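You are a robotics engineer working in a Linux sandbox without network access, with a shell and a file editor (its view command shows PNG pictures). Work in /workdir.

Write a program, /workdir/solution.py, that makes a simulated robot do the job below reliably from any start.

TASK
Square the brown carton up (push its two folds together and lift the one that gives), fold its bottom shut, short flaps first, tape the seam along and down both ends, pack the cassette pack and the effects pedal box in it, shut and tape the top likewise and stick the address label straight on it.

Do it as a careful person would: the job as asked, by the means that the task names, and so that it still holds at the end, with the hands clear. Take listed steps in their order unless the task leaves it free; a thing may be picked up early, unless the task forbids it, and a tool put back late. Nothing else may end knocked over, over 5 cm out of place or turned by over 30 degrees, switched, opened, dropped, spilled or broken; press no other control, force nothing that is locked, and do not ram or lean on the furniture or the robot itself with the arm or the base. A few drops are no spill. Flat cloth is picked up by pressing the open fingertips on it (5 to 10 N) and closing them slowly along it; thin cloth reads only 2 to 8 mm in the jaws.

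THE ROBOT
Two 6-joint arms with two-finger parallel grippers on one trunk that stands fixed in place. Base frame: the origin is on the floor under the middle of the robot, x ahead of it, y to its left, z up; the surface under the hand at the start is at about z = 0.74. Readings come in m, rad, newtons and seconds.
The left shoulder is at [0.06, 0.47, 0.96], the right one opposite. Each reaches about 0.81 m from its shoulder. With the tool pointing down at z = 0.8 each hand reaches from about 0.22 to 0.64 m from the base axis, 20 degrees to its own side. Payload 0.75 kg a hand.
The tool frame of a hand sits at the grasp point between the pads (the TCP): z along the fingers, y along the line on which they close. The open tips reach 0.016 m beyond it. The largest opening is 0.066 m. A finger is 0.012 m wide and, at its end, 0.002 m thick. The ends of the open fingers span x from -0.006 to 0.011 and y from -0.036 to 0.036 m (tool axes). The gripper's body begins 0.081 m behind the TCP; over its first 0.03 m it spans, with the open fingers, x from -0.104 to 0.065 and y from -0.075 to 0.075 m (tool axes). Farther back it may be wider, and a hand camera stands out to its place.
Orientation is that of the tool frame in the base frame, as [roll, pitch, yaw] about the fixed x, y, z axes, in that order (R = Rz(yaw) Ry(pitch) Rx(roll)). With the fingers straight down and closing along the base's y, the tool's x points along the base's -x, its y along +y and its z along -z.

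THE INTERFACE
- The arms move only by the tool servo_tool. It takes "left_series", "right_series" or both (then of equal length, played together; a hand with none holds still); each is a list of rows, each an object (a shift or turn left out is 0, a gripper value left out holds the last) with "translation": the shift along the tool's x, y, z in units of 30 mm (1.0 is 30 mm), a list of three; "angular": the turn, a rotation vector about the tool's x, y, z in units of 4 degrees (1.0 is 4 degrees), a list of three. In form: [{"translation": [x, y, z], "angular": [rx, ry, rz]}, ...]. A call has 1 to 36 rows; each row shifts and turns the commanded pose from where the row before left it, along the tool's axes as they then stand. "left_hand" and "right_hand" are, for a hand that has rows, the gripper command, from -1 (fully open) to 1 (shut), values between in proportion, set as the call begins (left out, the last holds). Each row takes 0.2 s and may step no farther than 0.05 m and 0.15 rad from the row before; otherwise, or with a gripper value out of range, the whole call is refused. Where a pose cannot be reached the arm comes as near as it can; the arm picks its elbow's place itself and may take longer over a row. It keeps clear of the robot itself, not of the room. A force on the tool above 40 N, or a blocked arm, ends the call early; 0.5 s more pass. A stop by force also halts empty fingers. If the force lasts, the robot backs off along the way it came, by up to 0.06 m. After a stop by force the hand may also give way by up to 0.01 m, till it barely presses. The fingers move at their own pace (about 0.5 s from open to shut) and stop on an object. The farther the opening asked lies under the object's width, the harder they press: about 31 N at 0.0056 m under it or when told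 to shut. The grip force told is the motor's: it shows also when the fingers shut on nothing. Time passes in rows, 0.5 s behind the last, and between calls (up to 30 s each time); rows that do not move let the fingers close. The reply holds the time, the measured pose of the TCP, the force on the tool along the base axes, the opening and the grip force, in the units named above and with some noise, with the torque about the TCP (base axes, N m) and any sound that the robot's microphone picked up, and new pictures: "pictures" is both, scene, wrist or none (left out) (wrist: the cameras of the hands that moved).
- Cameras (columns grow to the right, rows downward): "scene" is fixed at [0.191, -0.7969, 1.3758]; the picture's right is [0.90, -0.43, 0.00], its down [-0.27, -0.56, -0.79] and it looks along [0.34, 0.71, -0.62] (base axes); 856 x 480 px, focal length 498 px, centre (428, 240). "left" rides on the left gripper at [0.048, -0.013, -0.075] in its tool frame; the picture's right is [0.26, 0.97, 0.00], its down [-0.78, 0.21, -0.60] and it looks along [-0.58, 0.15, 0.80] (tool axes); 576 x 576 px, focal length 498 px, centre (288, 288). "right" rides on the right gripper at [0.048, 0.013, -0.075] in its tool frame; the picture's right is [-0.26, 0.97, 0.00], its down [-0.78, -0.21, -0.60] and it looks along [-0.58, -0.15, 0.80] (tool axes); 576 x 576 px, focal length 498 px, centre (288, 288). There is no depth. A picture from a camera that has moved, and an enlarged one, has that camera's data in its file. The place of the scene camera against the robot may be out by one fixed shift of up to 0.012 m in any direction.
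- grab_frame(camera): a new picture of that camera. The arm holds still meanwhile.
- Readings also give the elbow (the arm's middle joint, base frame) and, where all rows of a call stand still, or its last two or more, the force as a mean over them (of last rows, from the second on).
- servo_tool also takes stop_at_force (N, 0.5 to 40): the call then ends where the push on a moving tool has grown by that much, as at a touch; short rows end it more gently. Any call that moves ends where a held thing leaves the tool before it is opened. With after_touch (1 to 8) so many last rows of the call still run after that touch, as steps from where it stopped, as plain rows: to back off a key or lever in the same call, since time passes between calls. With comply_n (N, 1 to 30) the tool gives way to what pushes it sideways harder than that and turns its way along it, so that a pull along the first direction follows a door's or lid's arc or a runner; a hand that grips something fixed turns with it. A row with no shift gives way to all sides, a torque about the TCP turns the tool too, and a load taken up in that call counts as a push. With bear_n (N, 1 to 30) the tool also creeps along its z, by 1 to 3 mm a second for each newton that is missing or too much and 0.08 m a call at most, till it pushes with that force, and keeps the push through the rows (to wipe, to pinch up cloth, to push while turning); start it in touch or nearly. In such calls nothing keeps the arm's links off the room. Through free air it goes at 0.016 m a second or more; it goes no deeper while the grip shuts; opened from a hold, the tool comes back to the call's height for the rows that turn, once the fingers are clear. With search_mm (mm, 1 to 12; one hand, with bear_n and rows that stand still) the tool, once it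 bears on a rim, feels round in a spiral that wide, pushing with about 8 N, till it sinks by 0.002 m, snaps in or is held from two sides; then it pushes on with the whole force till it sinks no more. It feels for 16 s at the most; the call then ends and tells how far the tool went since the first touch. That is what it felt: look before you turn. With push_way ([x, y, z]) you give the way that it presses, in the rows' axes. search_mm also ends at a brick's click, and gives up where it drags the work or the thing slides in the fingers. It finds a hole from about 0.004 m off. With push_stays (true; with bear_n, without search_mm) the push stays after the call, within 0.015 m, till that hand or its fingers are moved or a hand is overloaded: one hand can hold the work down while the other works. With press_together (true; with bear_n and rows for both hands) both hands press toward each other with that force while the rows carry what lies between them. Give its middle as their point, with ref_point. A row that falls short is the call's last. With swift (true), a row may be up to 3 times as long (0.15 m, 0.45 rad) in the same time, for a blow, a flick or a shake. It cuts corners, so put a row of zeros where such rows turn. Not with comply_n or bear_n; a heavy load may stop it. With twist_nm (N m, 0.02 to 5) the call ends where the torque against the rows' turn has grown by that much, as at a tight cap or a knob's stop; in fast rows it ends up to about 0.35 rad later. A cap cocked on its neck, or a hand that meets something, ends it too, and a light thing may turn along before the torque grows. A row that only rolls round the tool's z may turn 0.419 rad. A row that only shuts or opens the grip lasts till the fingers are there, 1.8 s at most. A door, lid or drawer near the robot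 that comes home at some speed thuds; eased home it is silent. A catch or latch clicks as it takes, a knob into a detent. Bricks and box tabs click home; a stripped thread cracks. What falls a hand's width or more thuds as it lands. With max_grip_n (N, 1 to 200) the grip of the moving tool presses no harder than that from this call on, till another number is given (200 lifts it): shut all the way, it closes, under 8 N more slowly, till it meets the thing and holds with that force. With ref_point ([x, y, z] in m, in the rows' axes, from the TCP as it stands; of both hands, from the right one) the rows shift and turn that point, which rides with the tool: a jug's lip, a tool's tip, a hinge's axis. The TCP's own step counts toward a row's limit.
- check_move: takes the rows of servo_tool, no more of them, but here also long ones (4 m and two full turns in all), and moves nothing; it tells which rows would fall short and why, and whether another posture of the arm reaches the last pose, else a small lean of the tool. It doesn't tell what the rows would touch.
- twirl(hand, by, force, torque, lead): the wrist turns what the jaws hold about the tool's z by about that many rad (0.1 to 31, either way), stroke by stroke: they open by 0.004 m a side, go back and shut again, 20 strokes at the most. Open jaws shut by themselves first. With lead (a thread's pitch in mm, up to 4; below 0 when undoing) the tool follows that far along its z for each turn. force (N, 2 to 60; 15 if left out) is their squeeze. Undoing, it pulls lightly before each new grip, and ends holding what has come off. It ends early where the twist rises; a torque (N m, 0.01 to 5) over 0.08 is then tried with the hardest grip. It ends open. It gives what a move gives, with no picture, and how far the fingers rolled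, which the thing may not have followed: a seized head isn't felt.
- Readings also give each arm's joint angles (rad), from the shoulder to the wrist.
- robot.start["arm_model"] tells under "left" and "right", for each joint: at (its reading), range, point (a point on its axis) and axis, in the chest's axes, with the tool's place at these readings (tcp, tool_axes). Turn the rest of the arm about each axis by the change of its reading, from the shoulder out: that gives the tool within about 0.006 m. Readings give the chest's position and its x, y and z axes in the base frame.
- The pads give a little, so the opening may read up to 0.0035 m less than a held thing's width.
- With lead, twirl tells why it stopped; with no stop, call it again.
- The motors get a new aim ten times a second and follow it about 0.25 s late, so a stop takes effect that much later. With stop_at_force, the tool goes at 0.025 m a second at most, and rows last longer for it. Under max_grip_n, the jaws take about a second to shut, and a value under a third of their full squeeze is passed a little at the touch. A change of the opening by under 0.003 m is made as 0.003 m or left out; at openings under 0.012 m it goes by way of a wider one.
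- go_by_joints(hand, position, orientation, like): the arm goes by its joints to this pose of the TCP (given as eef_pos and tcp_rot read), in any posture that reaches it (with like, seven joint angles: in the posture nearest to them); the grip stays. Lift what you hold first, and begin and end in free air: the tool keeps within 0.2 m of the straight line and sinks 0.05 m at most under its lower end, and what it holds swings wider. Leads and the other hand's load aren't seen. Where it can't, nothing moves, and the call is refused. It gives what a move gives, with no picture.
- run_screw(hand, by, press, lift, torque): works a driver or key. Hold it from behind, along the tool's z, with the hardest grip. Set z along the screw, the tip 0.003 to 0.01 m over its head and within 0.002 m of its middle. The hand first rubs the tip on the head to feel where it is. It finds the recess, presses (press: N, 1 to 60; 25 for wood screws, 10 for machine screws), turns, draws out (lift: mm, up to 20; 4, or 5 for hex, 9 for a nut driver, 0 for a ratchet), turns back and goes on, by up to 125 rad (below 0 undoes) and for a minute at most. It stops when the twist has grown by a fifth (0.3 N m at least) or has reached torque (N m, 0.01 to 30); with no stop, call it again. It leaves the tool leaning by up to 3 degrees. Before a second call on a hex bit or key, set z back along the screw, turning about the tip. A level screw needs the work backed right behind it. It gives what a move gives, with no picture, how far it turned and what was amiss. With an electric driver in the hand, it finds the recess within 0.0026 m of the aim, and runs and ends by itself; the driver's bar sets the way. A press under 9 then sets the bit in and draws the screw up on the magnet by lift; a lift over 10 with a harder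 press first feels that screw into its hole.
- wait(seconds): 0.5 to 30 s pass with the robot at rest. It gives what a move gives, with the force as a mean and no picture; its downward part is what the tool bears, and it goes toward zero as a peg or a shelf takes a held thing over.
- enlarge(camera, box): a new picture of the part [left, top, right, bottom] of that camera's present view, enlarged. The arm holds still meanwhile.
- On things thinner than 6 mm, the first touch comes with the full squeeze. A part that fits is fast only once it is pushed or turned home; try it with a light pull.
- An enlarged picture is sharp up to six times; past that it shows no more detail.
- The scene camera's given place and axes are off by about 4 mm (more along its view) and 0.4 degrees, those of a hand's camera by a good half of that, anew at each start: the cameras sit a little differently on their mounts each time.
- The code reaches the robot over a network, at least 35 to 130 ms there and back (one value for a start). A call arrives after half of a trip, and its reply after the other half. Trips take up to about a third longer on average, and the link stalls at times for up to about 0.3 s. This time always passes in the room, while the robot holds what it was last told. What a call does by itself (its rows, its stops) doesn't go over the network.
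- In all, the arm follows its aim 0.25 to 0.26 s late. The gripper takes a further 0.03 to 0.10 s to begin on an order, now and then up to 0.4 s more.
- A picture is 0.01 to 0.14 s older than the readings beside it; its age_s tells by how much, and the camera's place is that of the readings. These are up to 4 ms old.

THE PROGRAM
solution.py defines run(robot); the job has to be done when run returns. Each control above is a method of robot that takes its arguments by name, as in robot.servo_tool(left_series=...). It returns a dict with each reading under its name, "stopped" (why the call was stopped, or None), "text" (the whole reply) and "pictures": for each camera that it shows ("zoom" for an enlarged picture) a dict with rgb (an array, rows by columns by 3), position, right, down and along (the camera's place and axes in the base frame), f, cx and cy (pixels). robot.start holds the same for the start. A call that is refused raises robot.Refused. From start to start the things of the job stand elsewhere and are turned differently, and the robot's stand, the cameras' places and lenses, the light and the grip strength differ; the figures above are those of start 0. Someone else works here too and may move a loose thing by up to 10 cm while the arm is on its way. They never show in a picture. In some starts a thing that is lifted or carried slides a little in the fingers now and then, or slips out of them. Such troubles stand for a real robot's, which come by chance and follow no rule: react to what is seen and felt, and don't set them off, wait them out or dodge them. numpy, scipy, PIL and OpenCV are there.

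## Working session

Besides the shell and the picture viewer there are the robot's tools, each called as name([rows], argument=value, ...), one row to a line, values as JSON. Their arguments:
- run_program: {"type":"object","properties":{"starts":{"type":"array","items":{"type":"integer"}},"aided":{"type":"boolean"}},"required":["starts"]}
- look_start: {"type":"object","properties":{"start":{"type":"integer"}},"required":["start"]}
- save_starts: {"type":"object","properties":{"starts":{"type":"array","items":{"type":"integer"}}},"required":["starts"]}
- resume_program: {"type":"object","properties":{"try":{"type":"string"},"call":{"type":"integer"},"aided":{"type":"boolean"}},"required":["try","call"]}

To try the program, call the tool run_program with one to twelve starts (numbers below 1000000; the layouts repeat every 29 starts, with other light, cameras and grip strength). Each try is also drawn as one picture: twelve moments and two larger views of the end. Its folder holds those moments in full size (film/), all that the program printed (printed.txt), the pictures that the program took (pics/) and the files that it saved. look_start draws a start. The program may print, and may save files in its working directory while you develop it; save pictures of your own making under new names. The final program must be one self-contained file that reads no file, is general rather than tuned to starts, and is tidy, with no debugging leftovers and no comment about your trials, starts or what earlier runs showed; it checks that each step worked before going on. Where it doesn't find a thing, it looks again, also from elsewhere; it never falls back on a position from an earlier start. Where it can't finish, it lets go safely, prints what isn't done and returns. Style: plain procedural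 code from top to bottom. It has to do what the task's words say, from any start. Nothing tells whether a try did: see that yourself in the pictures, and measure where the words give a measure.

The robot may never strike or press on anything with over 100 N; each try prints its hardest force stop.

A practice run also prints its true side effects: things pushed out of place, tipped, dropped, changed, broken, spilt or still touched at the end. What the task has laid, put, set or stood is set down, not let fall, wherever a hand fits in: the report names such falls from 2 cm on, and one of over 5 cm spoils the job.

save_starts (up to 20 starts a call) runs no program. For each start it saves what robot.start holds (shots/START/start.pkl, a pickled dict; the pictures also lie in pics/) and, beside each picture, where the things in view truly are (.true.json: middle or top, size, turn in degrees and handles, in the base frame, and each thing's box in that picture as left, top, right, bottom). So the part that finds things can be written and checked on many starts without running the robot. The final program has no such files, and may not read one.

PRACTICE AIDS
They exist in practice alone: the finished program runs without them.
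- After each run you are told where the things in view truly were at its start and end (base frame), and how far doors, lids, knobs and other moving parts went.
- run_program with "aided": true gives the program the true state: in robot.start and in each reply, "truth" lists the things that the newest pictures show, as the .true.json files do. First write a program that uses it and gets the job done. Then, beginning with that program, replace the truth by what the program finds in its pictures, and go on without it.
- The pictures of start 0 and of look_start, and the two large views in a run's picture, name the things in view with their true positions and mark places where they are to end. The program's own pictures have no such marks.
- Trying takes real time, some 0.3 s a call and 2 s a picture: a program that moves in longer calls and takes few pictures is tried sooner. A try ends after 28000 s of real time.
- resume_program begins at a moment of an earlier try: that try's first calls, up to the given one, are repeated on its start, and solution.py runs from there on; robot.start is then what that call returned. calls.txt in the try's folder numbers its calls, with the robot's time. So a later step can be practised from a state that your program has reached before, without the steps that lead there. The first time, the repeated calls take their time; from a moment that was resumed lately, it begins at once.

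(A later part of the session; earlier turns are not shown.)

```bash
cd /workdir; cat f/10_base.py f/20_arm.py
```

```text
"""Sets up the flat carton, packs it, tapes it and labels it.

The arms and cameras are first calibrated on the leaflet. Things are then found by
fitting their edges to the pictures, and every step is checked before the next one.
Lengths are in metres, forces in newtons, joint angles in radians and all other
angles in degrees.
"""
import re
from itertools import combinations, product
from types import SimpleNamespace

import cv2
import numpy as np
from scipy.optimize import least_squares
from scipy.spatial.transform import Rotation

S = SimpleNamespace()      # what is known of the robot and of the things on the table


class Trouble(Exception):
    """A step did not work."""


# ---------------------------------------------------------------- geometry

def vec(*values):
    return np.array(values[0] if len(values) == 1 else values, float)


UP = vec(0, 0, 1)
TABLE = 0.74


def norm(v):
    return np.linalg.norm(v, axis=-1)


def unit(v):
    return v / norm(v)[..., None]


def wrap(angle, period=360):
    return (angle + period / 2) % period - period / 2


def sin(angle):
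    return np.sin(np.radians(angle))


def cos(angle):
    return np.cos(np.radians(angle))


def heading(yaw):
    return vec(cos(yaw), sin(yaw), 0)


def yaw_of(v):
    return np.degrees(np.arctan2(v[1], v[0]))


def rot(rotvec):
    return Rotation.from_rotvec(rotvec).as_matrix()


def rotvec(R):
    return Rotation.from_matrix(R).as_rotvec()


def turn(axis, angle):
    return rot(axis * np.radians(angle))


def frame(z, x):
    """The axes with this z, and with x as near to the given one as it can be."""
    z = unit(z)
    x = unit(x - z * (x @ z))
    return np.column_stack([x, np.cross(z, x), z])


def lean(side, angle):
    """The direction of fingers that point down from a hand leaning to that side."""
    return -side * sin(angle) - UP * cos(angle)


def at_height(p, z):
    return vec(p[0], p[1], z)


def between(keys, steps):
    """The rows of numbers after the first one, with steps filled in between."""
    keys = vec(keys)
    return [a + (b - a) * k / steps for a, b in zip(keys, keys[1:]) for k in range(1, steps + 1)]


def block(origin, R, low, high):
    """A box as (middle, axes, half sizes), from its corners in the given frame."""
    low, high = vec(low), vec(high)
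    return origin + R @ (low + high) / 2, R, (high - low) / 2


def box_distance(points, box):
    middle, R, half = box
    out = np.abs((points - middle) @ R) - half
    return norm(np.maximum(out, 0)) + np.minimum(out.max(-1), 0)


def balls_in(box, radius):
    """Balls (x, y, z, r) that roughly fill a box."""
    middle, R, half = box
    inner = np.maximum(half - radius * 0.75, 0)
    grid = vec(list(product(*(np.linspace(-e, e, 1 + int(np.ceil(1.6 * e / radius))) for e in inner))))
    return np.column_stack([middle + grid @ R.T, np.full(len(grid), radius)])


# ---------------------------------------------------------------- the arms

HANDS = LEFT, RIGHT = 'left', 'right'
OTHER = {LEFT: RIGHT, RIGHT: LEFT}
SIDE = {LEFT: -1.0, RIGHT: 1.0}
SHOULDER = {LEFT: vec(0.06, 0.47, 0.96), RIGHT: vec(0.06, -0.47, 0.96)}
UPPER_ARM, CRANK, FOREARM, HAND = 0.30585, 0.1959, 0.3, 0.1997
LOWEST = vec(-2.2, -1.815, 0.30, -3.05, -1.83, -3.05)
HIGHEST = vec(2.2, 1.22, 3.0, 3.05, 2.199, 3.05)
TIP = 0.016                # the fingertips lie this far beyond the TCP
WIDE = 0.066
DOWN = frame(-UP, vec(-1, 0, 0))
TRUNK = [block(np.zeros(3), np.eye(3), (-0.3, -0.6, 0), (0.164, 0.6, 0.838)),
         block(np.zeros(3), np.eye(3), (-0.3, -0.6, 0), (0.06, 0.6, 0.9))]


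def about_axis(axis, angle):
    i, j = (axis + 1) % 3, (axis + 2) % 3
    R = np.zeros(np.shape(angle) + (3, 3))
    R[..., axis, axis] = 1
    R[..., i, i] = R[..., j, j] = np.cos(angle)
    R[..., j, i], R[..., i, j] = np.sin(angle), -np.sin(angle)
    return R


def links(h, q):
    """TCP, tool axes, elbow and wrist for one posture or for an array of them."""
    q = np.moveaxis(q, -1, 0)
    base = about_axis(2, q[0])
    elbow = SHOULDER[h] + (base @ about_axis(1, q[1] + CRANK))[..., 2] * UPPER_ARM
    fore = base @ about_axis(1, q[1] + q[2])
    wrist = elbow + fore[..., 2] * FOREARM
    R = fore @ about_axis(2, q[3]) @ about_axis(1, q[4]) @ about_axis(2, q[5])
    return wrist + R[..., 2] * HAND, R, elbow, wrist


def tool_pose(h, q):
    return links(h, q)[:2]


def postures(h, p, R):
    """The two postures (wrist bent either way) that give a pose, if it is in reach."""
    d = p - R[:, 2] * HAND - SHOULDER[h]
    far = norm(d)
    if not 0.05 < far < UPPER_ARM + FOREARM:
        return []
    q0, slope = np.arctan2(d[1], d[0]), np.arctan2(norm(d[:2]), d[2])
    q1 = slope - np.arccos((UPPER_ARM ** 2 + far ** 2 - FOREARM ** 2) / (2 * UPPER_ARM * far)) - CRANK
    q2 = slope + np.arccos((FOREARM ** 2 + far ** 2 - UPPER_ARM ** 2) / (2 * FOREARM * far)) - q1
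    M = (about_axis(2, q0) @ about_axis(1, q1 + q2)).T @ R
    q3, q4, q5 = np.arctan2(M[1, 2], M[0, 2]), np.arccos(np.clip(M[2, 2], -1, 1)), np.arctan2(M[2, 1], -M[2, 0])
    return [vec(q0, q1, q2, q3, q4, q5), wrap(vec(q0, q1, q2, q3 + np.pi, -q4, q5 + np.pi), 2 * np.pi)]


def slack(h, q):
    """How far the joints stay from their limits."""
    q = q - S.offset[h]
    return np.minimum(q - LOWEST, HIGHEST - q).min()


def follow(h, q, poses):
    """The postures that lead on from q through the poses, or None if the arm cannot follow."""
    out = []
    for pose in poses:
        options = postures(h, *pose[:2])
        if not options:
            return None
        step = min((wrap(option - q, 2 * np.pi) for option in options), key=lambda d: np.abs(d).sum())
        q = q + step
        if slack(h, q) < 0.02:
            return None
        out.append(q)
    return vec(out)


def jacobian(h, q):
    p, R, elbow, wrist = links(h, q)
    base = about_axis(2, q[0])
    fore = base @ about_axis(1, q[1] + q[2])
    axes = vec(UP, base[:, 1], base[:, 1], fore[:, 2], (fore @ about_axis(2, q[3]))[:, 1], R[:, 2])
    through = vec(SHOULDER[h], SHOULDER[h], elbow, wrist, wrist, wrist)
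    return np.hstack([np.cross(axes, p - through), axes]).T


def torques(h, q, force, point):
    """Joint torques for a force (base axes) that the tool exerts at a point (tool axes)."""
    return jacobian(h, q).T @ np.r_[force, np.cross(tool_pose(h, q)[1] @ point, force)]


# ---------------------------------------------------------------- keeping clear

def arm_balls(h, q, width, carried=True):
    """Centres and radii of balls that fill the arm and what it holds, for an array of postures."""
    finger = vec([0.002, 0.002, 0.011, 0.005], [0.006, 0.003, -0.003, 0.006], [-0.003, 0.003, -0.003, 0.006],
                 [0.009, 0.006, -0.02, 0.008], [-0.008, 0.006, -0.02, 0.008], [0.013, 0.009, -0.04, 0.011],
                 [-0.013, 0.009, -0.04, 0.011], [0.015, 0.012, -0.062, 0.014], [-0.015, 0.012, -0.062, 0.014])
    finger = finger + vec(0, width / 2, 0, 0)
    body = [[x, y, -0.095, 0.02] for x in (-0.009, 0.009) for y in (-0.06, -0.03, 0, 0.03, 0.06)]
    body += [[0.052, 0.013 * SIDE[h], -0.083, 0.02], [-0.08, 0, -0.112, 0.032], [-0.045, 0, -0.13, 0.018],
             [0, 0, -0.135, 0.038], [0, 0, -0.17, 0.038], [0, 0, -0.2, 0.038]]
    local = np.vstack([finger, finger * vec(1, -1, 1, 1), body, S.carried[h] if carried else np.zeros((0, 4))])
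    p, R, elbow, wrist = links(h, q)
    t = np.linspace(0.15, 1, 7)[:, None]
    centres = np.concatenate([p[:, None] + local[:, :3] @ np.swapaxes(R, 1, 2),
                              wrist[:, None] + t * (elbow - wrist)[:, None],
                              elbow[:, None] + t[:4] * (SHOULDER[h] - elbow)[:, None]], 1)
    return centres, np.r_[local[:, 3], [0.038] * 7, [0.045] * 4]


def clearance(h, q, skip=(), width=None, carried=True):
    """For each posture, the least distance from the arm to everything that is not skipped."""
    centres, radii = arm_balls(h, np.atleast_2d(q), S.width[h] if width is None else width, carried)
    gaps = [box_distance(centres, box) for name, boxes in S.things.items() if name not in skip for box in boxes]
    gaps += [box_distance(centres, box) for box in TRUNK]
    if 'table' not in skip:
        gaps.append(centres[..., 2] - TABLE)
    if 'arm' not in skip:
        others, other_radii = arm_balls(OTHER[h], S.q[OTHER[h]][None], S.width[OTHER[h]])
        square = (centres ** 2).sum(-1)[..., None] + (others[0] ** 2).sum(-1) - 2 * centres @ others[0].T
        gaps.append((np.sqrt(np.maximum(square, 0)) - other_radii).min(-1))
    return (np.min(gaps, 0) - radii).min(1)


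def route(h, goal):
    """Postures by which the arm gets to the goal without touching anything, or None."""
    start = S.q[h]
    ends = [(q, min(S.gap, clearance(h, q)[0] - 0.003)) for q in (start, goal)]

    def free(a, b):
        line = np.linspace(a, b, 2 + int(np.abs(b - a).max() / 0.04))
        need = np.min([np.minimum(S.gap, gap + 0.06 * np.abs(line - q).max(1)) for q, gap in ends], 0)
        return (clearance(h, line) >= need).all()

    def raised(q):
        p, R = tool_pose(h, q)
        higher = [follow(h, q, [(p + UP * z - R[:, 2] * back, R)]) for z in (0.05, 0.12, 0.2) for back in (0, 0.05)]
        higher = [x[0] for x in higher if x is not None] + [q - vec(0, a, 0, 0, 0, 0) for a in (0.2, 0.4, 0.7)]
        return [q] + [x for x in higher if slack(h, x) > 0.05 and free(q, x)]

    if free(start, goal):
        return [goal]
    outs, ins = raised(start), raised(goal)
    ways = [[a, b] for a in outs for b in ins]
    for _ in range(400):
        a, b = outs[S.rng.integers(len(outs))], ins[S.rng.integers(len(ins))]
        via = a + (b - a) * S.rng.uniform(0, 1, 6) + S.rng.normal(0, 0.3, 6) - vec(0, 0.2, 0, 0, 0, 0)
        if slack(h, via) > 0.05:
            ways.append([a, via, b])
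    weight = vec(3, 3, 2, 1, 1, 0.5)
    for way in sorted(ways, key=lambda w: norm(np.diff([start, *w, goal], axis=0) * weight).sum() + len(w)):
        if all(free(a, b) for a, b in zip(way, way[1:])):
            return [q for q in way if q is not start and q is not goal] + [goal]
    return None
```

```bash
cd /workdir; cat f/25_move.py
```

```text
# ---------------------------------------------------------------- moving
# A pose is (position, axes) or (position, axes, force that the hand is to exert).

PLAY = vec(2.4, 8.2, 6.8, 2.7, 3.8, 3.5) / 1000      # how far friction keeps each joint behind its aim
SAG = vec(0, 3.6, 1.9, 12.5, 4.8, 20) / 1000         # give per N m of the arm's own weight
STIFFNESS = vec(260, 285, 300, 48, 90, 12)
NO_FORCE = np.zeros(3)


def joint_signs(h):
    return vec(SIDE[h], 1, 1, SIDE[h], 1, SIDE[h])


def read_pose(h):
    return vec(S.reply[h + '_eef_pos']), Rotation.from_euler('xyz', S.reply[h + '_tcp_rot']).as_matrix()


def take_readings(reply):
    """Notes where the arms are. The coarse joint readings are refined with the pose reading."""
    S.reply = reply
    for h in HANDS:
        q = vec(reply[h + '_joint angles'])[[0, 1, 3, 4, 5, 6]] * joint_signs(h)
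        (p, R), (p0, R0), J = read_pose(h), tool_pose(h, q), jacobian(h, q)
        miss = np.r_[p - p0, rotvec(R @ R0.T)]
        S.q[h] = q + J.T @ np.linalg.solve(J @ J.T + np.diag([0.003] * 3 + [0.1] * 3), miss) + S.offset[h]
        S.width[h] = reply[h + '_width']


def where(h):
    return tool_pose(h, S.q[h])


def aim(h):
    return tool_pose(h, S.goal[h])


def aim_here(h):
    """Starts afresh from where the arm has got to, as the robot does after a stop."""
    S.goal[h], S.way[h], S.trim[h], S.bend[h] = S.q[h], np.zeros(6), np.zeros(6), np.zeros(6)
    S.sent[h] = tool_pose(h, command(h, S.q[h], NO_FORCE))


def command(h, q, force):
    """The posture to ask for, so that the soft joints rest at q while the hand exerts the force."""
    elbow, wrist = links(h, q)[2:]
    outward = heading(np.degrees(q[0]))
    upper, fore = (elbow - SHOULDER[h]) @ outward, (wrist - elbow) @ outward
    own = torques(h, q, UP * 7.85, vec(-0.008, 0, -0.11)) - vec(0, 10.8 * upper + 3.4 * fore, 3.4 * fore, 0, 0, 0)
    push = torques(h, q, force, S.contact[h])
    load = torques(h, q, UP * S.load[h][0], S.load[h][1])
    bend = push / STIFFNESS
    S.way[h] = np.clip(S.way[h] + (q - S.goal[h] + 0.15 * (bend - S.bend[h])) / 0.0015, -1, 1)
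    S.goal[h], S.bend[h], S.force[h] = q, bend, force
    play = PLAY + vec(0, 0.00155 * abs(own + push + load)[1], 0, 0, 0, 0)
    return q - S.offset[h] + S.trim[h] + SAG * own + bend + load / STIFFNESS + play * S.way[h]


def line(a, b, step, spin, count=1):
    """The poses after a, up to b, at most a step and a spin (degrees) apart."""
    (p, R, F), (p2, R2, F2) = (*a, NO_FORCE)[:3], (*b, NO_FORCE)[:3]
    w = rotvec(R.T @ R2)
    count = int(np.ceil(max(count, norm(p2 - p) / step, np.degrees(norm(w)) / spin, norm(F2 - F) / 2.5)))
    return [(p + (p2 - p) * t, R @ rot(w * t), F + (F2 - F) * t) for t in np.arange(1, count + 1) / count]


def through(poses, step=0.02, spin=6):
    return [pose for a, b in zip(poses, poses[1:]) for pose in line(a, b, step, spin)]


def path(h, *poses, step=0.02, spin=6):
    """The rows from the hand's present aim through the poses."""
    return through([(*aim(h), S.force[h]), *poses], step, spin)


def check_stop():
    """Tells whether the last call ended early for a harmless reason. Any other reason is trouble."""
    stopped = S.reply['stopped']
    for h in HANDS if stopped else ():
        aim_here(h)
    for h in HANDS:
        if S.width[h] < 0.5 * S.gripped[h]:
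            S.gripped[h] = 0
            raise Trouble(f'something slipped out of the {h} hand')
    if (stopped and 'left the tool' not in stopped) or 'out of reach' in S.reply['text']:
        raise Trouble('a move was cut short')
    return bool(stopped)


def play(paths, grips=None, tries=6):
    """Plays lists of poses, one list a hand, together. grips gives openings to go to."""
    count = max(len(poses) for poses in paths.values())
    paths = {h: poses + poses[-1:] * (count - len(poses)) for h, poses in paths.items()}
    plans = {h: follow(h, S.goal[h], poses) for h, poses in paths.items()}
    if any(plan is None for plan in plans.values()) or not tries:
        raise Trouble('a pose cannot be reached')
    rows, steps = {h: [] for h in paths}, []
    resting = {h: [(*aim(h), S.force[h])] * count for h in HANDS}
    for k in range(count):
        sent = {h: tool_pose(h, command(h, plans[h][k], (*paths[h][k], NO_FORCE)[2])) for h in paths}
        parts = max(len(line(S.sent[h], sent[h], 0.048, 8.3)) for h in paths)
        steps += [k] * parts
        for h in paths:
            for p2, R2, _ in line(S.sent[h], sent[h], 0.048, 8.3, parts):
                p, R = S.sent[h]
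                rows[h].append({'translation': (R.T @ (p2 - p) / 0.03).tolist(),
                                'angular': (np.degrees(rotvec(R.T @ R2)) / 4).tolist()})
                S.sent[h] = p2, R2
    hands = {h + '_hand': float(np.clip(1 - 2 * width / WIDE, -1, 1)) for h, width in (grips or {}).items()}
    S.gripped.update({h: 0 for h in grips or {}})
    for k in range(0, len(steps), 36):
        take_readings(S.robot.servo_tool(**{h + '_series': rows[h][k:k + 36] for h in paths}, **hands))
        if check_stop():
            row = re.search(r'row (\d+)', S.reply['stopped'])
            done = steps[min(k + int(row[1]) - 1, len(steps) - 1) if row else k]
            return play({h: poses[done:done + 1] + poses[done:] for h, poses in (resting | paths).items()}, grips, tries - 1)


def move(h, *poses, step=0.02, spin=6, grip=None):
    play({h: path(h, *poses, step=step, spin=spin)}, None if grip is None else {h: grip})


def shift(h, by, step=0.02, grip=None):
    p, R = aim(h)
    move(h, (p + by, R), step=step, grip=grip)


def grip(h, width):
    play({h: [(*aim(h), S.force[h])] * 2}, {h: width})


def press(h, force):
    move(h, (*aim(h), force))


def lag(h):
    """How far the point with which the hand works stays behind its aim."""
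    (p, R), (p2, R2) = aim(h), where(h)
    return p - p2 + (R - R2) @ S.contact[h]


def feel(h, pose, force, most=0.015):
    """Presses on the surface that should be at the pose, and tells how far off it really is."""
    way, off = unit(force), np.zeros(3)
    while norm(off) < most:
        move(h, (pose[0] + off, pose[1], force), step=0.005)
        miss = lag(h) @ way
        off = off - way * miss
        if miss > -0.002:
            break
    if norm(off) > most:
        raise Trouble(f'the {h} hand did not meet what it felt for')
    move(h, (pose[0] + off, pose[1], force))
    return off


def poised(point, R, x=0.0, y=0.0):
    """The pose that puts the fingertips (or a point beside them) at a place."""
    return point - R @ vec(x, y, TIP), R


def moved(pose, by):
    return (pose[0] + by, *pose[1:])


def turned(pose, point, axis, angle):
    Q = turn(axis, angle)
    return (point + Q @ (pose[0] - point), Q @ pose[1], *pose[2:])


def settle(h, tolerance=0.0015):
    """In free air: corrects what friction has left of the last move."""
    play({h: [aim(h)] * 2})
    for _ in range(3):
        if norm(lag(h)) < tolerance:
            return
        miss = S.goal[h] - S.q[h]
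        S.trim[h] = S.trim[h] + np.where(miss * S.way[h] > 0, np.clip(miss, -0.015, 0.015), 0)
        S.way[h] = np.where(np.abs(miss) > 0.002, np.sign(miss), S.way[h])
        play({h: [aim(h)] * 4})


def pause(seconds):
    take_readings(S.robot.wait(seconds=seconds))


def hop(h, q, splits=4):
    """One move by the joints. A move that the robot refuses is made in two halves."""
    asked = command(h, q, NO_FORCE)
    p, R = S.sent[h] = tool_pose(h, asked)
    try:
        take_readings(S.robot.go_by_joints(hand=h, position=p.tolist(),
                                           orientation=Rotation.from_matrix(R).as_euler('xyz').tolist(),
                                           like=np.insert(asked * joint_signs(h), 2, 0).tolist()))
    except S.robot.Refused:
        aim_here(h)
        if not splits:
            raise Trouble(f'the {h} arm would not take a posture')
        hop(h, (S.q[h] + q) / 2, splits - 1)
        hop(h, q, splits - 1)
    check_stop()


def travel(h, goal):
    """Takes the arm to a posture through free air."""
    way = route(h, goal)
    if way is None:
        raise Trouble(f'there is no free way for the {h} arm')
    for end in way:
        start = S.q[h]
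        aim_here(h)
        for q in np.linspace(start, end, 2 + int(np.max(np.abs(end - start) / vec(0.7, 0.5, 0.6, 1.6, 1, 3))))[1:]:
            hop(h, q)


def plans(h, poses):
    """The arrays of postures, one for each way of bending the wrist, that lead through the poses."""
    rows = [poses[0]] + through(poses, 0.03, 8)
    found = [follow(h, q, rows) for q in postures(h, *poses[0][:2])]
    return [q for q in found if q is not None and np.abs(np.diff(q, axis=0)).max(initial=0) < 0.6]


def ease(h, plan):
    """How far a plan stays from the joint limits and from the stretched wrist."""
    return min(slack(h, plan), np.abs(plan[:, 4]).min() + 0.15, 0.35)


def approach(h, *poses, grip_to=None):
    """Travels to the first pose, in a posture from which the hand can go on through the others."""
    options = plans(h, poses)
    if not options:
        raise Trouble(f'a place is out of reach of the {h} hand')
    if grip_to is not None:
        grip(h, grip_to)
    travel(h, max(options, key=lambda q: ease(h, q) - 0.02 * np.abs(q[0] - S.q[h]).sum())[0])


def take_up(h, balls=(), weight=0.0, middle=NO_FORCE):
    """Notes what the hand carries (in tool axes), or that it carries nothing."""
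    S.gripped[h] = S.width[h] if weight else 0
    S.carried[h], S.load[h], S.contact[h] = vec(balls).reshape(-1, 4), (weight, middle), vec(0, 0, TIP)


def in_tool(h, balls):
    p, R = where(h)
    return np.column_stack([(balls[:, :3] - p) @ R, balls[:, 3]])
```

```bash
cd /workdir; cat f/30_see.py f/40_cal.py
```

```text
# ---------------------------------------------------------------- seeing

SCENE = 'scene'


def mount(h):
    """Where a hand's camera sits, in tool axes."""
    s = SIDE[h]
    return vec(0.048, 0.013 * s, -0.075), frame(vec(-0.579, -0.153 * s, 0.801), vec(-0.255 * s, 0.967, 0))


def view_of(picture, camera):
    """A picture with its camera's pose as the robot reports it."""
    R = frame(vec(picture['along']), vec(picture['right']))
    return SimpleNamespace(rgb=picture['rgb'], camera=camera, p=vec(picture['position']), R=R, f=picture['f'],
                           middle=vec(picture['cx'], picture['cy']) - 0.5,
                           q={h: S.q[h] - S.offset[h] for h in HANDS}, width=dict(S.width))


def true_pose(view, offset, errors):
    """The camera's real pose, given the joint offsets and the errors of the cameras' mounts."""
    error = errors[view.camera]
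    p, R = view.p + view.R @ error[:3], view.R @ rot(error[3:])
    if view.camera == SCENE:
        return p, R
    q = view.q[view.camera]
    (a, b), (Ra, Rb) = tool_pose(view.camera, vec(q, q + offset[view.camera]))
    return b + Rb @ Ra.T @ (p - a), Rb @ Ra.T @ R


def corrected(view):
    p, R = true_pose(view, S.offset, S.camera_error)
    return SimpleNamespace(**{**vars(view), 'p': p, 'R': R})


def raw_view(camera):
    return view_of(S.robot.grab_frame(camera=camera)['pictures'][camera], camera)


def picture(camera):
    return corrected(raw_view(camera))


def raw_close_up(point, radius):
    """An enlarged scene picture that shows a ball of this radius."""
    scene = corrected(S.scene)
    size = vec(scene.rgb.shape[1::-1])
    half = np.minimum(size / size[1] * radius * scene.f / ((point - scene.p) @ scene.R[:, 2]), size / 2)
    middle = np.clip(project(scene, point), half, size - half)
    box = [int(round(x)) for x in np.r_[middle - half, middle + half]]
    return view_of(S.robot.enlarge(camera=SCENE, box=box)['pictures']['zoom'], SCENE)


def close_up(point, radius):
    return corrected(raw_close_up(point, radius))


def project(view, points):
    d = (points - view.p) @ view.R
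    return view.middle + view.f * d[..., :2] / np.maximum(d[..., 2:], 0.01)


def inside(view, pixels, margin=2):
    return ((pixels > margin) & (pixels < vec(view.rgb.shape[1::-1]) - margin - 1)).all(-1)


def sample(image, pixels):
    """The image's values at an array of pixel positions."""
    flat = pixels.reshape(-1, 2).astype(np.float32)
    padded = np.resize(flat, (len(flat) // 1000 + 1, 1000, 2))
    values = cv2.remap(image, padded, None, cv2.INTER_LINEAR, borderMode=cv2.BORDER_REPLICATE)
    return values.reshape(-1, *image.shape[2:])[:len(flat)].reshape(pixels.shape[:-1] + image.shape[2:])


def behind_balls(eye, points, centres, radii):
    """Which points are hidden from the eye by the balls."""
    rays, centres = unit(points - eye), centres - eye
    along = rays @ centres.T
    return (((centres ** 2).sum(-1) - along ** 2 < radii ** 2) & (along > 0)
            & (along < norm(points - eye)[:, None])).any(1)


def behind_arms(view, points):
    hidden = np.zeros(len(points), bool)
    for h in HANDS:
        centres, radii = arm_balls(h, (view.q[h] + S.offset[h])[None], view.width[h], carried=False)
        apart = norm(centres[0] - view.p) > radii + 0.012
        hidden |= behind_balls(view.p, points, centres[0][apart], radii[apart] * 1.1 + 0.002)
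    return hidden


def looking(h, eye, target, roll):
    """The tool pose that puts the hand's camera at the eye, turned toward the target."""
    along = unit(target - eye)
    p, R = mount(h)
    R = frame(along, turn(along, roll) @ np.cross(along, vec(0.6, 0.1, 0.8))) @ R.T
    return eye - R @ p, R


def tints(rgb):
    """Redness, yellowness and brightness, all as logarithms."""
    r, g, b = np.moveaxis(np.log(cv2.GaussianBlur(rgb.astype(np.float32), (0, 0), 0.8) + 5), -1, 0)
    return np.dstack([r - g, g - b, g])


def table_tint(views):
    points = grid(np.arange(0.35, 0.65, 0.01), np.arange(-0.65, 0.25, 0.01), [TABLE])
    pixels = [project(view, points) for view in views]
    values = np.vstack([sample(tints(view.rgb), at)[inside(view, at)] for view, at in zip(views, pixels)])
    return np.median(values[values[:, 1] > np.percentile(values[:, 1], 85) - 0.15], 0)


def ramp(x, zero, one):
    return np.clip((x - zero) / (one - zero), 0, 1)


def placed(points, poses):
    """The points of a thing that stands at (x, y, yaw), for one pose or an array of them."""
    poses = vec(poses)
    R = about_axis(2, np.radians(poses[..., 2]))
    return points @ np.swapaxes(R, -1, -2) + (poses * vec(1, 1, 0))[..., None, :]


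def grid(*axes):
    return vec(list(product(*axes)))


def match(view, marks, poses):
    """For each pose (x, y, yaw), how well a thing's marks (map, points, weight) agree with a picture."""
    pixels = [project(view, placed(points, poses)) for _, points, _ in marks]
    return sum(weight * (sample(values, at) * inside(view, at)).mean(-1)
               for (values, _, weight), at in zip(marks, pixels))


def scan(view, marks, low, high, allowed=lambda poses: True):
    """The pose in a range that matches best, and its score."""
    count = int(np.clip(np.prod((vec(high) - low) / vec(0.016, 0.016, 12)), 3000, 90000))
    poses, spread = S.rng.uniform(low, high, (count, 3)), vec(0.012, 0.012, 8)
    for _ in range(6):
        scores = np.concatenate([match(view, marks, poses[k:k + 5000]) for k in range(0, len(poses), 5000)])
        scores = scores * allowed(poses)
        best = poses[np.argsort(-scores)[:100]]
        poses = np.vstack([best, np.clip(np.repeat(best, 25, 0) + S.rng.normal(0, spread, (2500, 3)), low, high)])
        spread = spread * 0.6
    return best[0], scores.max()


# ---------------------------------------------------------------- fitting shapes to edges
# A shape is a function from a list of numbers to (faces, lines): the parallelograms that
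# can hide something, and the lines along which the picture should show an edge.

def face(corner, a, b):
    return vec(corner, corner + a, corner + a + b, corner + b)


def faces_of(box):
    middle, R, half = box
    e = 2 * (R * half).T
    low = middle - e.sum(0) / 2
    return vec([face(low + k * e[i], e[i - 1], e[i - 2]) for i in range(3) for k in (0, 1)])


def outline(loops):
    return np.stack([loops, np.roll(loops, -1, -2)], -2).reshape(-1, 2, 3)


def behind_faces(eye, points, faces):
    a, b = faces[:, 1] - faces[:, 0], faces[:, 3] - faces[:, 0]
    local = np.linalg.inv(np.stack([a, b, unit(np.cross(a, b))], -1))
    start = np.einsum('fij,fj->fi', local, eye - faces[:, 0])
    end = np.einsum('fij,nfj->nfi', local, points[:, None] - faces[:, 0])
    crosses = (start[:, 2] * end[..., 2] < 0) & (np.abs(end[..., 2]) > 0.001)
    share = start[:, 2] / np.where(crosses, start[:, 2] - end[..., 2], 1)
    hit = start[:, :2] + share[..., None] * (end - start)[..., :2]
    return (crosses & (np.abs(hit - 0.5) < 0.495).all(-1)).any(1)


def visible(view, points, faces, name):
    others = [faces_of(box) for other, boxes in S.things.items() if other not in (name, 'unseen') for box in boxes]
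    return (inside(view, project(view, points), 4) & ((points - view.p) @ view.R[:, 2] > 0.03)
            & ~behind_arms(view, points) & ~behind_faces(view.p, points, np.vstack([faces, *others])))


def cut_up(shape, x):
    """A function that gives the ends of the shape's lines, cut into short pieces."""
    lines = shape(x)[1]
    single = np.unique(np.round(lines.mean(1) * 2000 + 0.123), axis=0, return_index=True)[1]
    counts = np.maximum(np.round(norm(lines[single, 1] - lines[single, 0]) / 0.014), 1).astype(int)
    index = np.repeat(single, counts)
    shares = np.vstack([(np.arange(n)[:, None] + vec(0, 1)) / n for n in counts])[..., None]
    return lambda y: (lambda ends: ends[:, :1] + shares * (ends[:, 1:] - ends[:, :1]))(shape(y)[1][index])


def edge_profiles(view, ends, reach):
    """How much of an edge the picture shows at each pixel across each piece, from 0 to 1."""
    if not hasattr(view, 'levels'):
        view.levels = np.log(cv2.GaussianBlur(view.rgb.astype('f4'), (0, 0), 0.7) + 10)
    a, b = np.moveaxis(project(view, ends), 1, 0)
    normals = unit((b - a)[:, ::-1] * vec(1, -1) + 1e-9)
    along = a[:, None] + np.linspace(0.05, 0.95, 8)[:, None] * (b - a)[:, None]
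    across = np.arange(-reach - 1, reach + 2)[:, None] * normals[:, None]
    levels = sample(view.levels, along[:, None] + across[:, :, None]).mean(2)
    steps = levels[:, 2:] - levels[:, :-2]
    steps = norm(steps) + 2 * norm(steps - steps.mean(-1, keepdims=True))
    apart = (a + b)[:, None] / 2 - (a + b) / 2
    beside = (np.abs((apart * normals).sum(-1)) < 3.5) & (np.abs(normals @ normals.T) > 0.95)
    shared = (beside * np.maximum(1 - norm(apart) / (norm(b - a) + 1), 0)).sum(0)
    return steps / (steps + 0.12), normals, np.minimum(norm(b - a) / 8, 1) / shared


def fit(views, shape, guess, spread, name, rounds=(1, 0.5, 0.2, 0.08)):
    """The numbers near the guess with which the shape's lines lie best on the pictures' edges.

    Also gives the score of the fit, in all and for each visible piece of line.
    """
    guess, spread = vec(guess), vec(spread)
    x, pieces = guess, cut_up(shape, guess)
    for scale in rounds:
        ends = pieces(x)
        moved = vec([pieces(x + step).mean(1) for step in np.diag(spread * 0.01)])
        tables, slopes, length = [], [], 0
        for view in views:
            seen = visible(view, ends.mean(1), shape(x)[0], name)
            if seen.any():
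                profiles, normals, weights = edge_profiles(view, ends[seen], 60)
                shifts = project(view, moved[:, seen]) - project(view, ends[seen].mean(1))
                slopes.append((shifts * normals).sum(-1) * 100)
                profiles = profiles - cv2.blur(profiles, (25, 1))
                slop = max(0.0008, 0.004 * scale) * view.f / norm(ends.mean((0, 1)) - view.p)
                tables.append(weights[:, None] * cv2.GaussianBlur(
                    cv2.dilate(profiles, np.ones((1, 1 + 2 * int(slop)))), (0, 0), max(0.7, slop / 2), sigmaY=0.01))
                length += weights.sum()
        if length < 8:
            return guess, 0, 0
        table, slope = np.vstack(tables), np.hstack(slopes)
        table[:, [0, -1]] = 0
        steps = S.rng.normal(0, scale, (1500, len(x))) * S.rng.uniform(0, 1.3, (1500, 1))
        for k in range(6):
            columns = np.clip(np.round(steps @ slope) + 60, 0, 120).astype(int)
            scores = table[np.arange(len(table)), columns].sum(1)
            order = np.argsort(0.25 * (((x - guess) / spread + steps) ** 2).sum(1) - scores)[:20]
            best, score = steps[order], scores[order[0]]
            change = S.rng.normal(0, scale * 0.5 * 0.65 ** k, (500, len(x))) * (S.rng.random((500, len(x))) < 0.6)
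            steps = np.vstack([best, np.repeat(best, 25, 0) + change])
        x = x + best[0] * spread
    return x, score - 0.06 * length, score / length


def best_fit(views, shape, guesses, spread, name):
    rough = [fit(views, shape, guess, spread, name, (1, 0.3)) for guess in guesses] if len(guesses) > 1 else []
    starts = [x for x, _, _ in sorted(rough, key=lambda found: -found[1])[:3]] or guesses
    return max((fit(views, shape, x, spread, name) for x in starts), key=lambda found: found[1])


# ---------------------------------------------------------------- calibration on the leaflet

LEAFLET_WIDTH, LEAFLET_HEIGHT, LEAFLET_SLOPE = 0.42, 0.3, 60


def leaflet_axes(pose):
    """The middle of the leaflet's foot and its axes: across, up the sheet and out of it."""
    back = heading(pose[2])
    across, up = np.cross(back, UP), back * cos(LEAFLET_SLOPE) + UP * sin(LEAFLET_SLOPE)
    return at_height(pose, TABLE), np.column_stack([across, up, np.cross(across, up)])


def find_leaflet(view):
    t = tints(view.rgb) - table_tint([view])
    white = (ramp(t[..., 1], -0.12, -0.22) * ramp(t[..., 2], -0.3, 0.1) - ramp(t[..., 1], -0.15, -0.05)).astype('f4')
    R, edge = leaflet_axes(vec(0, 0, 0))[1], LEAFLET_WIDTH / 2
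    across, up = np.linspace(-edge + 0.02, edge - 0.02, 12), [0.02, 0.05, 0.08]
    marks = []
    for gap, sign in product((0.005, 0.02), (1, -1)):
        part = np.vstack([grid(across, [sign * gap], [0]), grid([sign * gap - edge, edge - sign * gap], up, [0])])
        marks.append((white, part @ R.T + UP * TABLE, sign / 4))
    pose, score = scan(view, marks, (0.5, -0.5, -35), (1.0, 0.2, 35))
    if score < 0.35:
        raise Trouble('the leaflet was not found')
    return pose


def note_leaflet(pose):
    foot, R = leaflet_axes(pose)
    edge, level = LEAFLET_WIDTH / 2, turn(UP, pose[2])
    S.things['leaflet'] = [block(foot, R, (-edge, 0, -0.03), (edge, LEAFLET_HEIGHT + 0.01, 0.003)),
                           block(foot, level, (0.13, -edge, 0), (0.2, edge, 0.26))]


def leaflet_views(h, pose, count):
    """Pictures of the leaflet from postures that differ in every joint."""
    foot, R = leaflet_axes(pose)
    options = []
    for _ in range(1500):
        eye = S.rng.uniform((0.25, -0.45, 0.9), (0.58, 0.35, 1.2))
        target = foot + R @ S.rng.uniform((-0.08, 0.07, 0), (0.08, 0.18, 0))
        if 0.2 < norm(target - eye) < 0.55 and unit(eye - target) @ R[:, 2] > 0.55:
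            options += [q for q in postures(h, *looking(h, eye, target, S.rng.uniform(0, 360)))
                        if slack(h, q) > 0.15 and abs(q[4]) > 0.15]
    options = vec(options)
    options = options[clearance(h, options) > S.gap]
    scaled = options / options.std(0) * vec(1.5, 1.5, 1.5, 1, 1, 0.7)
    chosen = [0]
    while len(chosen) < count:
        chosen.append(norm(scaled[:, None] - scaled[chosen]).min(1).argmax())
    views, left = [], list(options[chosen])
    while left:
        q = left.pop(np.argmin([norm(q - S.q[h]) for q in left]))
        if route(h, q) is not None:
            travel(h, q)
            pause(0.6)
            views.append(raw_view(h))
    return views


def leaflet_features(view, pose):
    """Features of the leaflet as seen square on: places on the sheet, rays and descriptors."""
    foot, R = leaflet_axes(pose)
    across, up = np.meshgrid(np.arange(-0.25, 0.25, 0.0007), np.arange(-0.04, 0.34, 0.0007))
    sheet = foot + across[..., None] * R[:, 0] + up[..., None] * R[:, 1]
    pixels = project(view, sheet)
    grey = sample(cv2.cvtColor(view.rgb, cv2.COLOR_RGB2GRAY), pixels)
    grey = cv2.createCLAHE(2.0, (4, 4)).apply(grey)
    keys, descriptors = cv2.SIFT_create(1200).detectAndCompute(grey, inside(view, pixels, 8).astype(np.uint8))
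    spots = vec([key.pt for key in keys]).reshape(-1, 2)
    rays = (sample(pixels.astype('f4'), spots) - view.middle) / view.f if keys else spots
    return spots * 0.0007, np.column_stack([rays, np.ones(len(rays))]), descriptors


def matching_rays(a, b):
    if min(len(a[0]), len(b[0])) < 20:
        return None
    pairs = [(m.queryIdx, m.trainIdx) for m, n in cv2.BFMatcher().knnMatch(a[2], b[2], 2)
             if m.distance < 0.75 * n.distance and norm(a[0][m.queryIdx] - b[0][m.trainIdx]) < 0.15]
    if len(pairs) < 15:
        return None
    i, j = np.transpose(pairs)
    good = cv2.findHomography(a[0][i], b[0][j], cv2.RANSAC, 0.0012)[1][:, 0] > 0
    if good.sum() < max(14, 0.35 * len(pairs)):
        return None
    keep = S.rng.permutation(np.flatnonzero(good))[:40]
    return a[1][i[keep]], b[1][j[keep]]


def solve_calibration(views, pose):
    """Finds the joint offsets and camera errors with which all pictures of the leaflet agree."""
    features = [leaflet_features(view, pose) for view in views]
    links_found = [(i, j, matching_rays(features[i], features[j])) for i, j in combinations(range(len(views)), 2)]
    links_found = [link for link in links_found if link[2] is not None]
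    for camera, need in ((LEFT, 8), (RIGHT, 8), (SCENE, 1)):
        if len({k for link in links_found for k in link[:2] if views[k].camera == camera}) < need:
            raise Trouble(f'the {camera} camera saw too little of the leaflet')
    first, second = (np.concatenate([[link[k]] * len(link[2][0]) for link in links_found]) for k in (0, 1))
    rays_first, rays_second = (np.vstack([link[2][k] for link in links_found]) for k in (0, 1))
    foot, axes = leaflet_axes(pose)
    usual = np.r_[[0.04] * 12, ([0.003] * 3 + [0.004] * 3) * 2, [0.01] * 3, [0.007] * 3, 0.1, 0.1, 0.03]

    def unpack(x):
        x = x * usual
        return {LEFT: x[:6], RIGHT: x[6:12]}, {LEFT: x[12:18], RIGHT: x[18:24], SCENE: x[24:30]}, x[30:]

    def misses(x):
        offset, errors, (a, b, out) = unpack(x)
        p, R = (vec(part) for part in zip(*(true_pose(view, offset, errors) for view in views)))
        normal = axes @ vec(a, b, 1)
        rays = np.einsum('nij,nj->ni', R[first], rays_first)
        points = p[first] + rays * (((foot - p[first]) @ normal + out) / (rays @ normal))[:, None]
        d = np.einsum('nij,ni->nj', R[second], points - p[second])
        return (d[:, :2] / d[:, 2:] - rays_second[:, :2]).ravel() * 500

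    x = np.zeros(len(usual))
    for scale in (30, 5, 1.5):
        weights = 0.15 / np.sqrt(1 + (misses(x) / scale) ** 2)
        x = least_squares(lambda y: np.r_[misses(y) * weights, y], x, max_nfev=8).x
    if np.median(np.abs(misses(x))) > 1.5:
        raise Trouble('the pictures of the leaflet do not agree')
    return unpack(x)[:2]


def calibrate():
    S.scene = raw_view(SCENE)
    pose = find_leaflet(S.scene)
    note_leaflet(pose)
    foot, R = leaflet_axes(pose)
    views = [S.scene, raw_close_up(foot + R[:, 1] * 0.1, 0.17)]
    for attempt in range(2):
        for h in HANDS:
            views += leaflet_views(h, pose, 12)
            park(h)
        try:
            S.offset, S.camera_error = solve_calibration(views, pose)
            break
        except Trouble:
            if attempt:
                raise
    S.table_tint = {camera: table_tint([view for view in views if view.camera == camera]) for camera in S.camera_error}
    take_readings(S.reply)
    for h in HANDS:
        travel(h, S.rest[h])
    note_leaflet(find_leaflet(corrected(S.scene)))


def park(h):
    """Takes the arm aside, where it hides the least of the table from the scene camera."""
    if h not in S.rest:
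        table = grid(np.arange(0.28, 0.8, 0.04), np.arange(-0.64, 0.34, 0.04), [TABLE + 0.04])
        options = [vec(-SIDE[h] * out, back, 1.75, 0, 1.35 - back, 0) for out in (-0.2, 0, 0.3, 0.6, 0.9)
                   for back in (-0.3, -0.1, 0.1)]

        def hides(q):
            centres, radii = arm_balls(h, q[None], WIDE)
            return behind_balls(S.scene.p, table, centres[0], radii + 0.015).sum() + 4 * abs(q[0]) + abs(q[1] + 0.1)
        S.rest[h] = min(options, key=hides)
    if norm(S.q[h] - S.rest[h]) > 0.05:
        travel(h, S.rest[h])


def wake(robot):
    vars(S).clear()
    S.robot, S.rng = robot, np.random.default_rng(0)
    for name in 'q width goal sent force way trim bend carried load contact rest pose held gripped'.split():
        setattr(S, name, {})
    S.offset = {h: np.zeros(6) for h in HANDS}
    S.camera_error = {camera: np.zeros(6) for camera in (SCENE, LEFT, RIGHT)}
    S.things = {'unseen': [block(np.zeros(3), np.eye(3), (0.2, -0.9, 0), (1.1, 0.45, 0.82))],
                'wall': [block(np.zeros(3), np.eye(3), (0.95, -2, 0), (2, 2, 2))]}
    S.gap, S.over_fold, S.taped = 0.04, 120, []
    take_readings(robot.start)
    S.scene = view_of(robot.start['pictures'][SCENE], SCENE)
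    for h in HANDS:
        take_up(h)
        aim_here(h)
    for h in HANDS:
        park(h)
```

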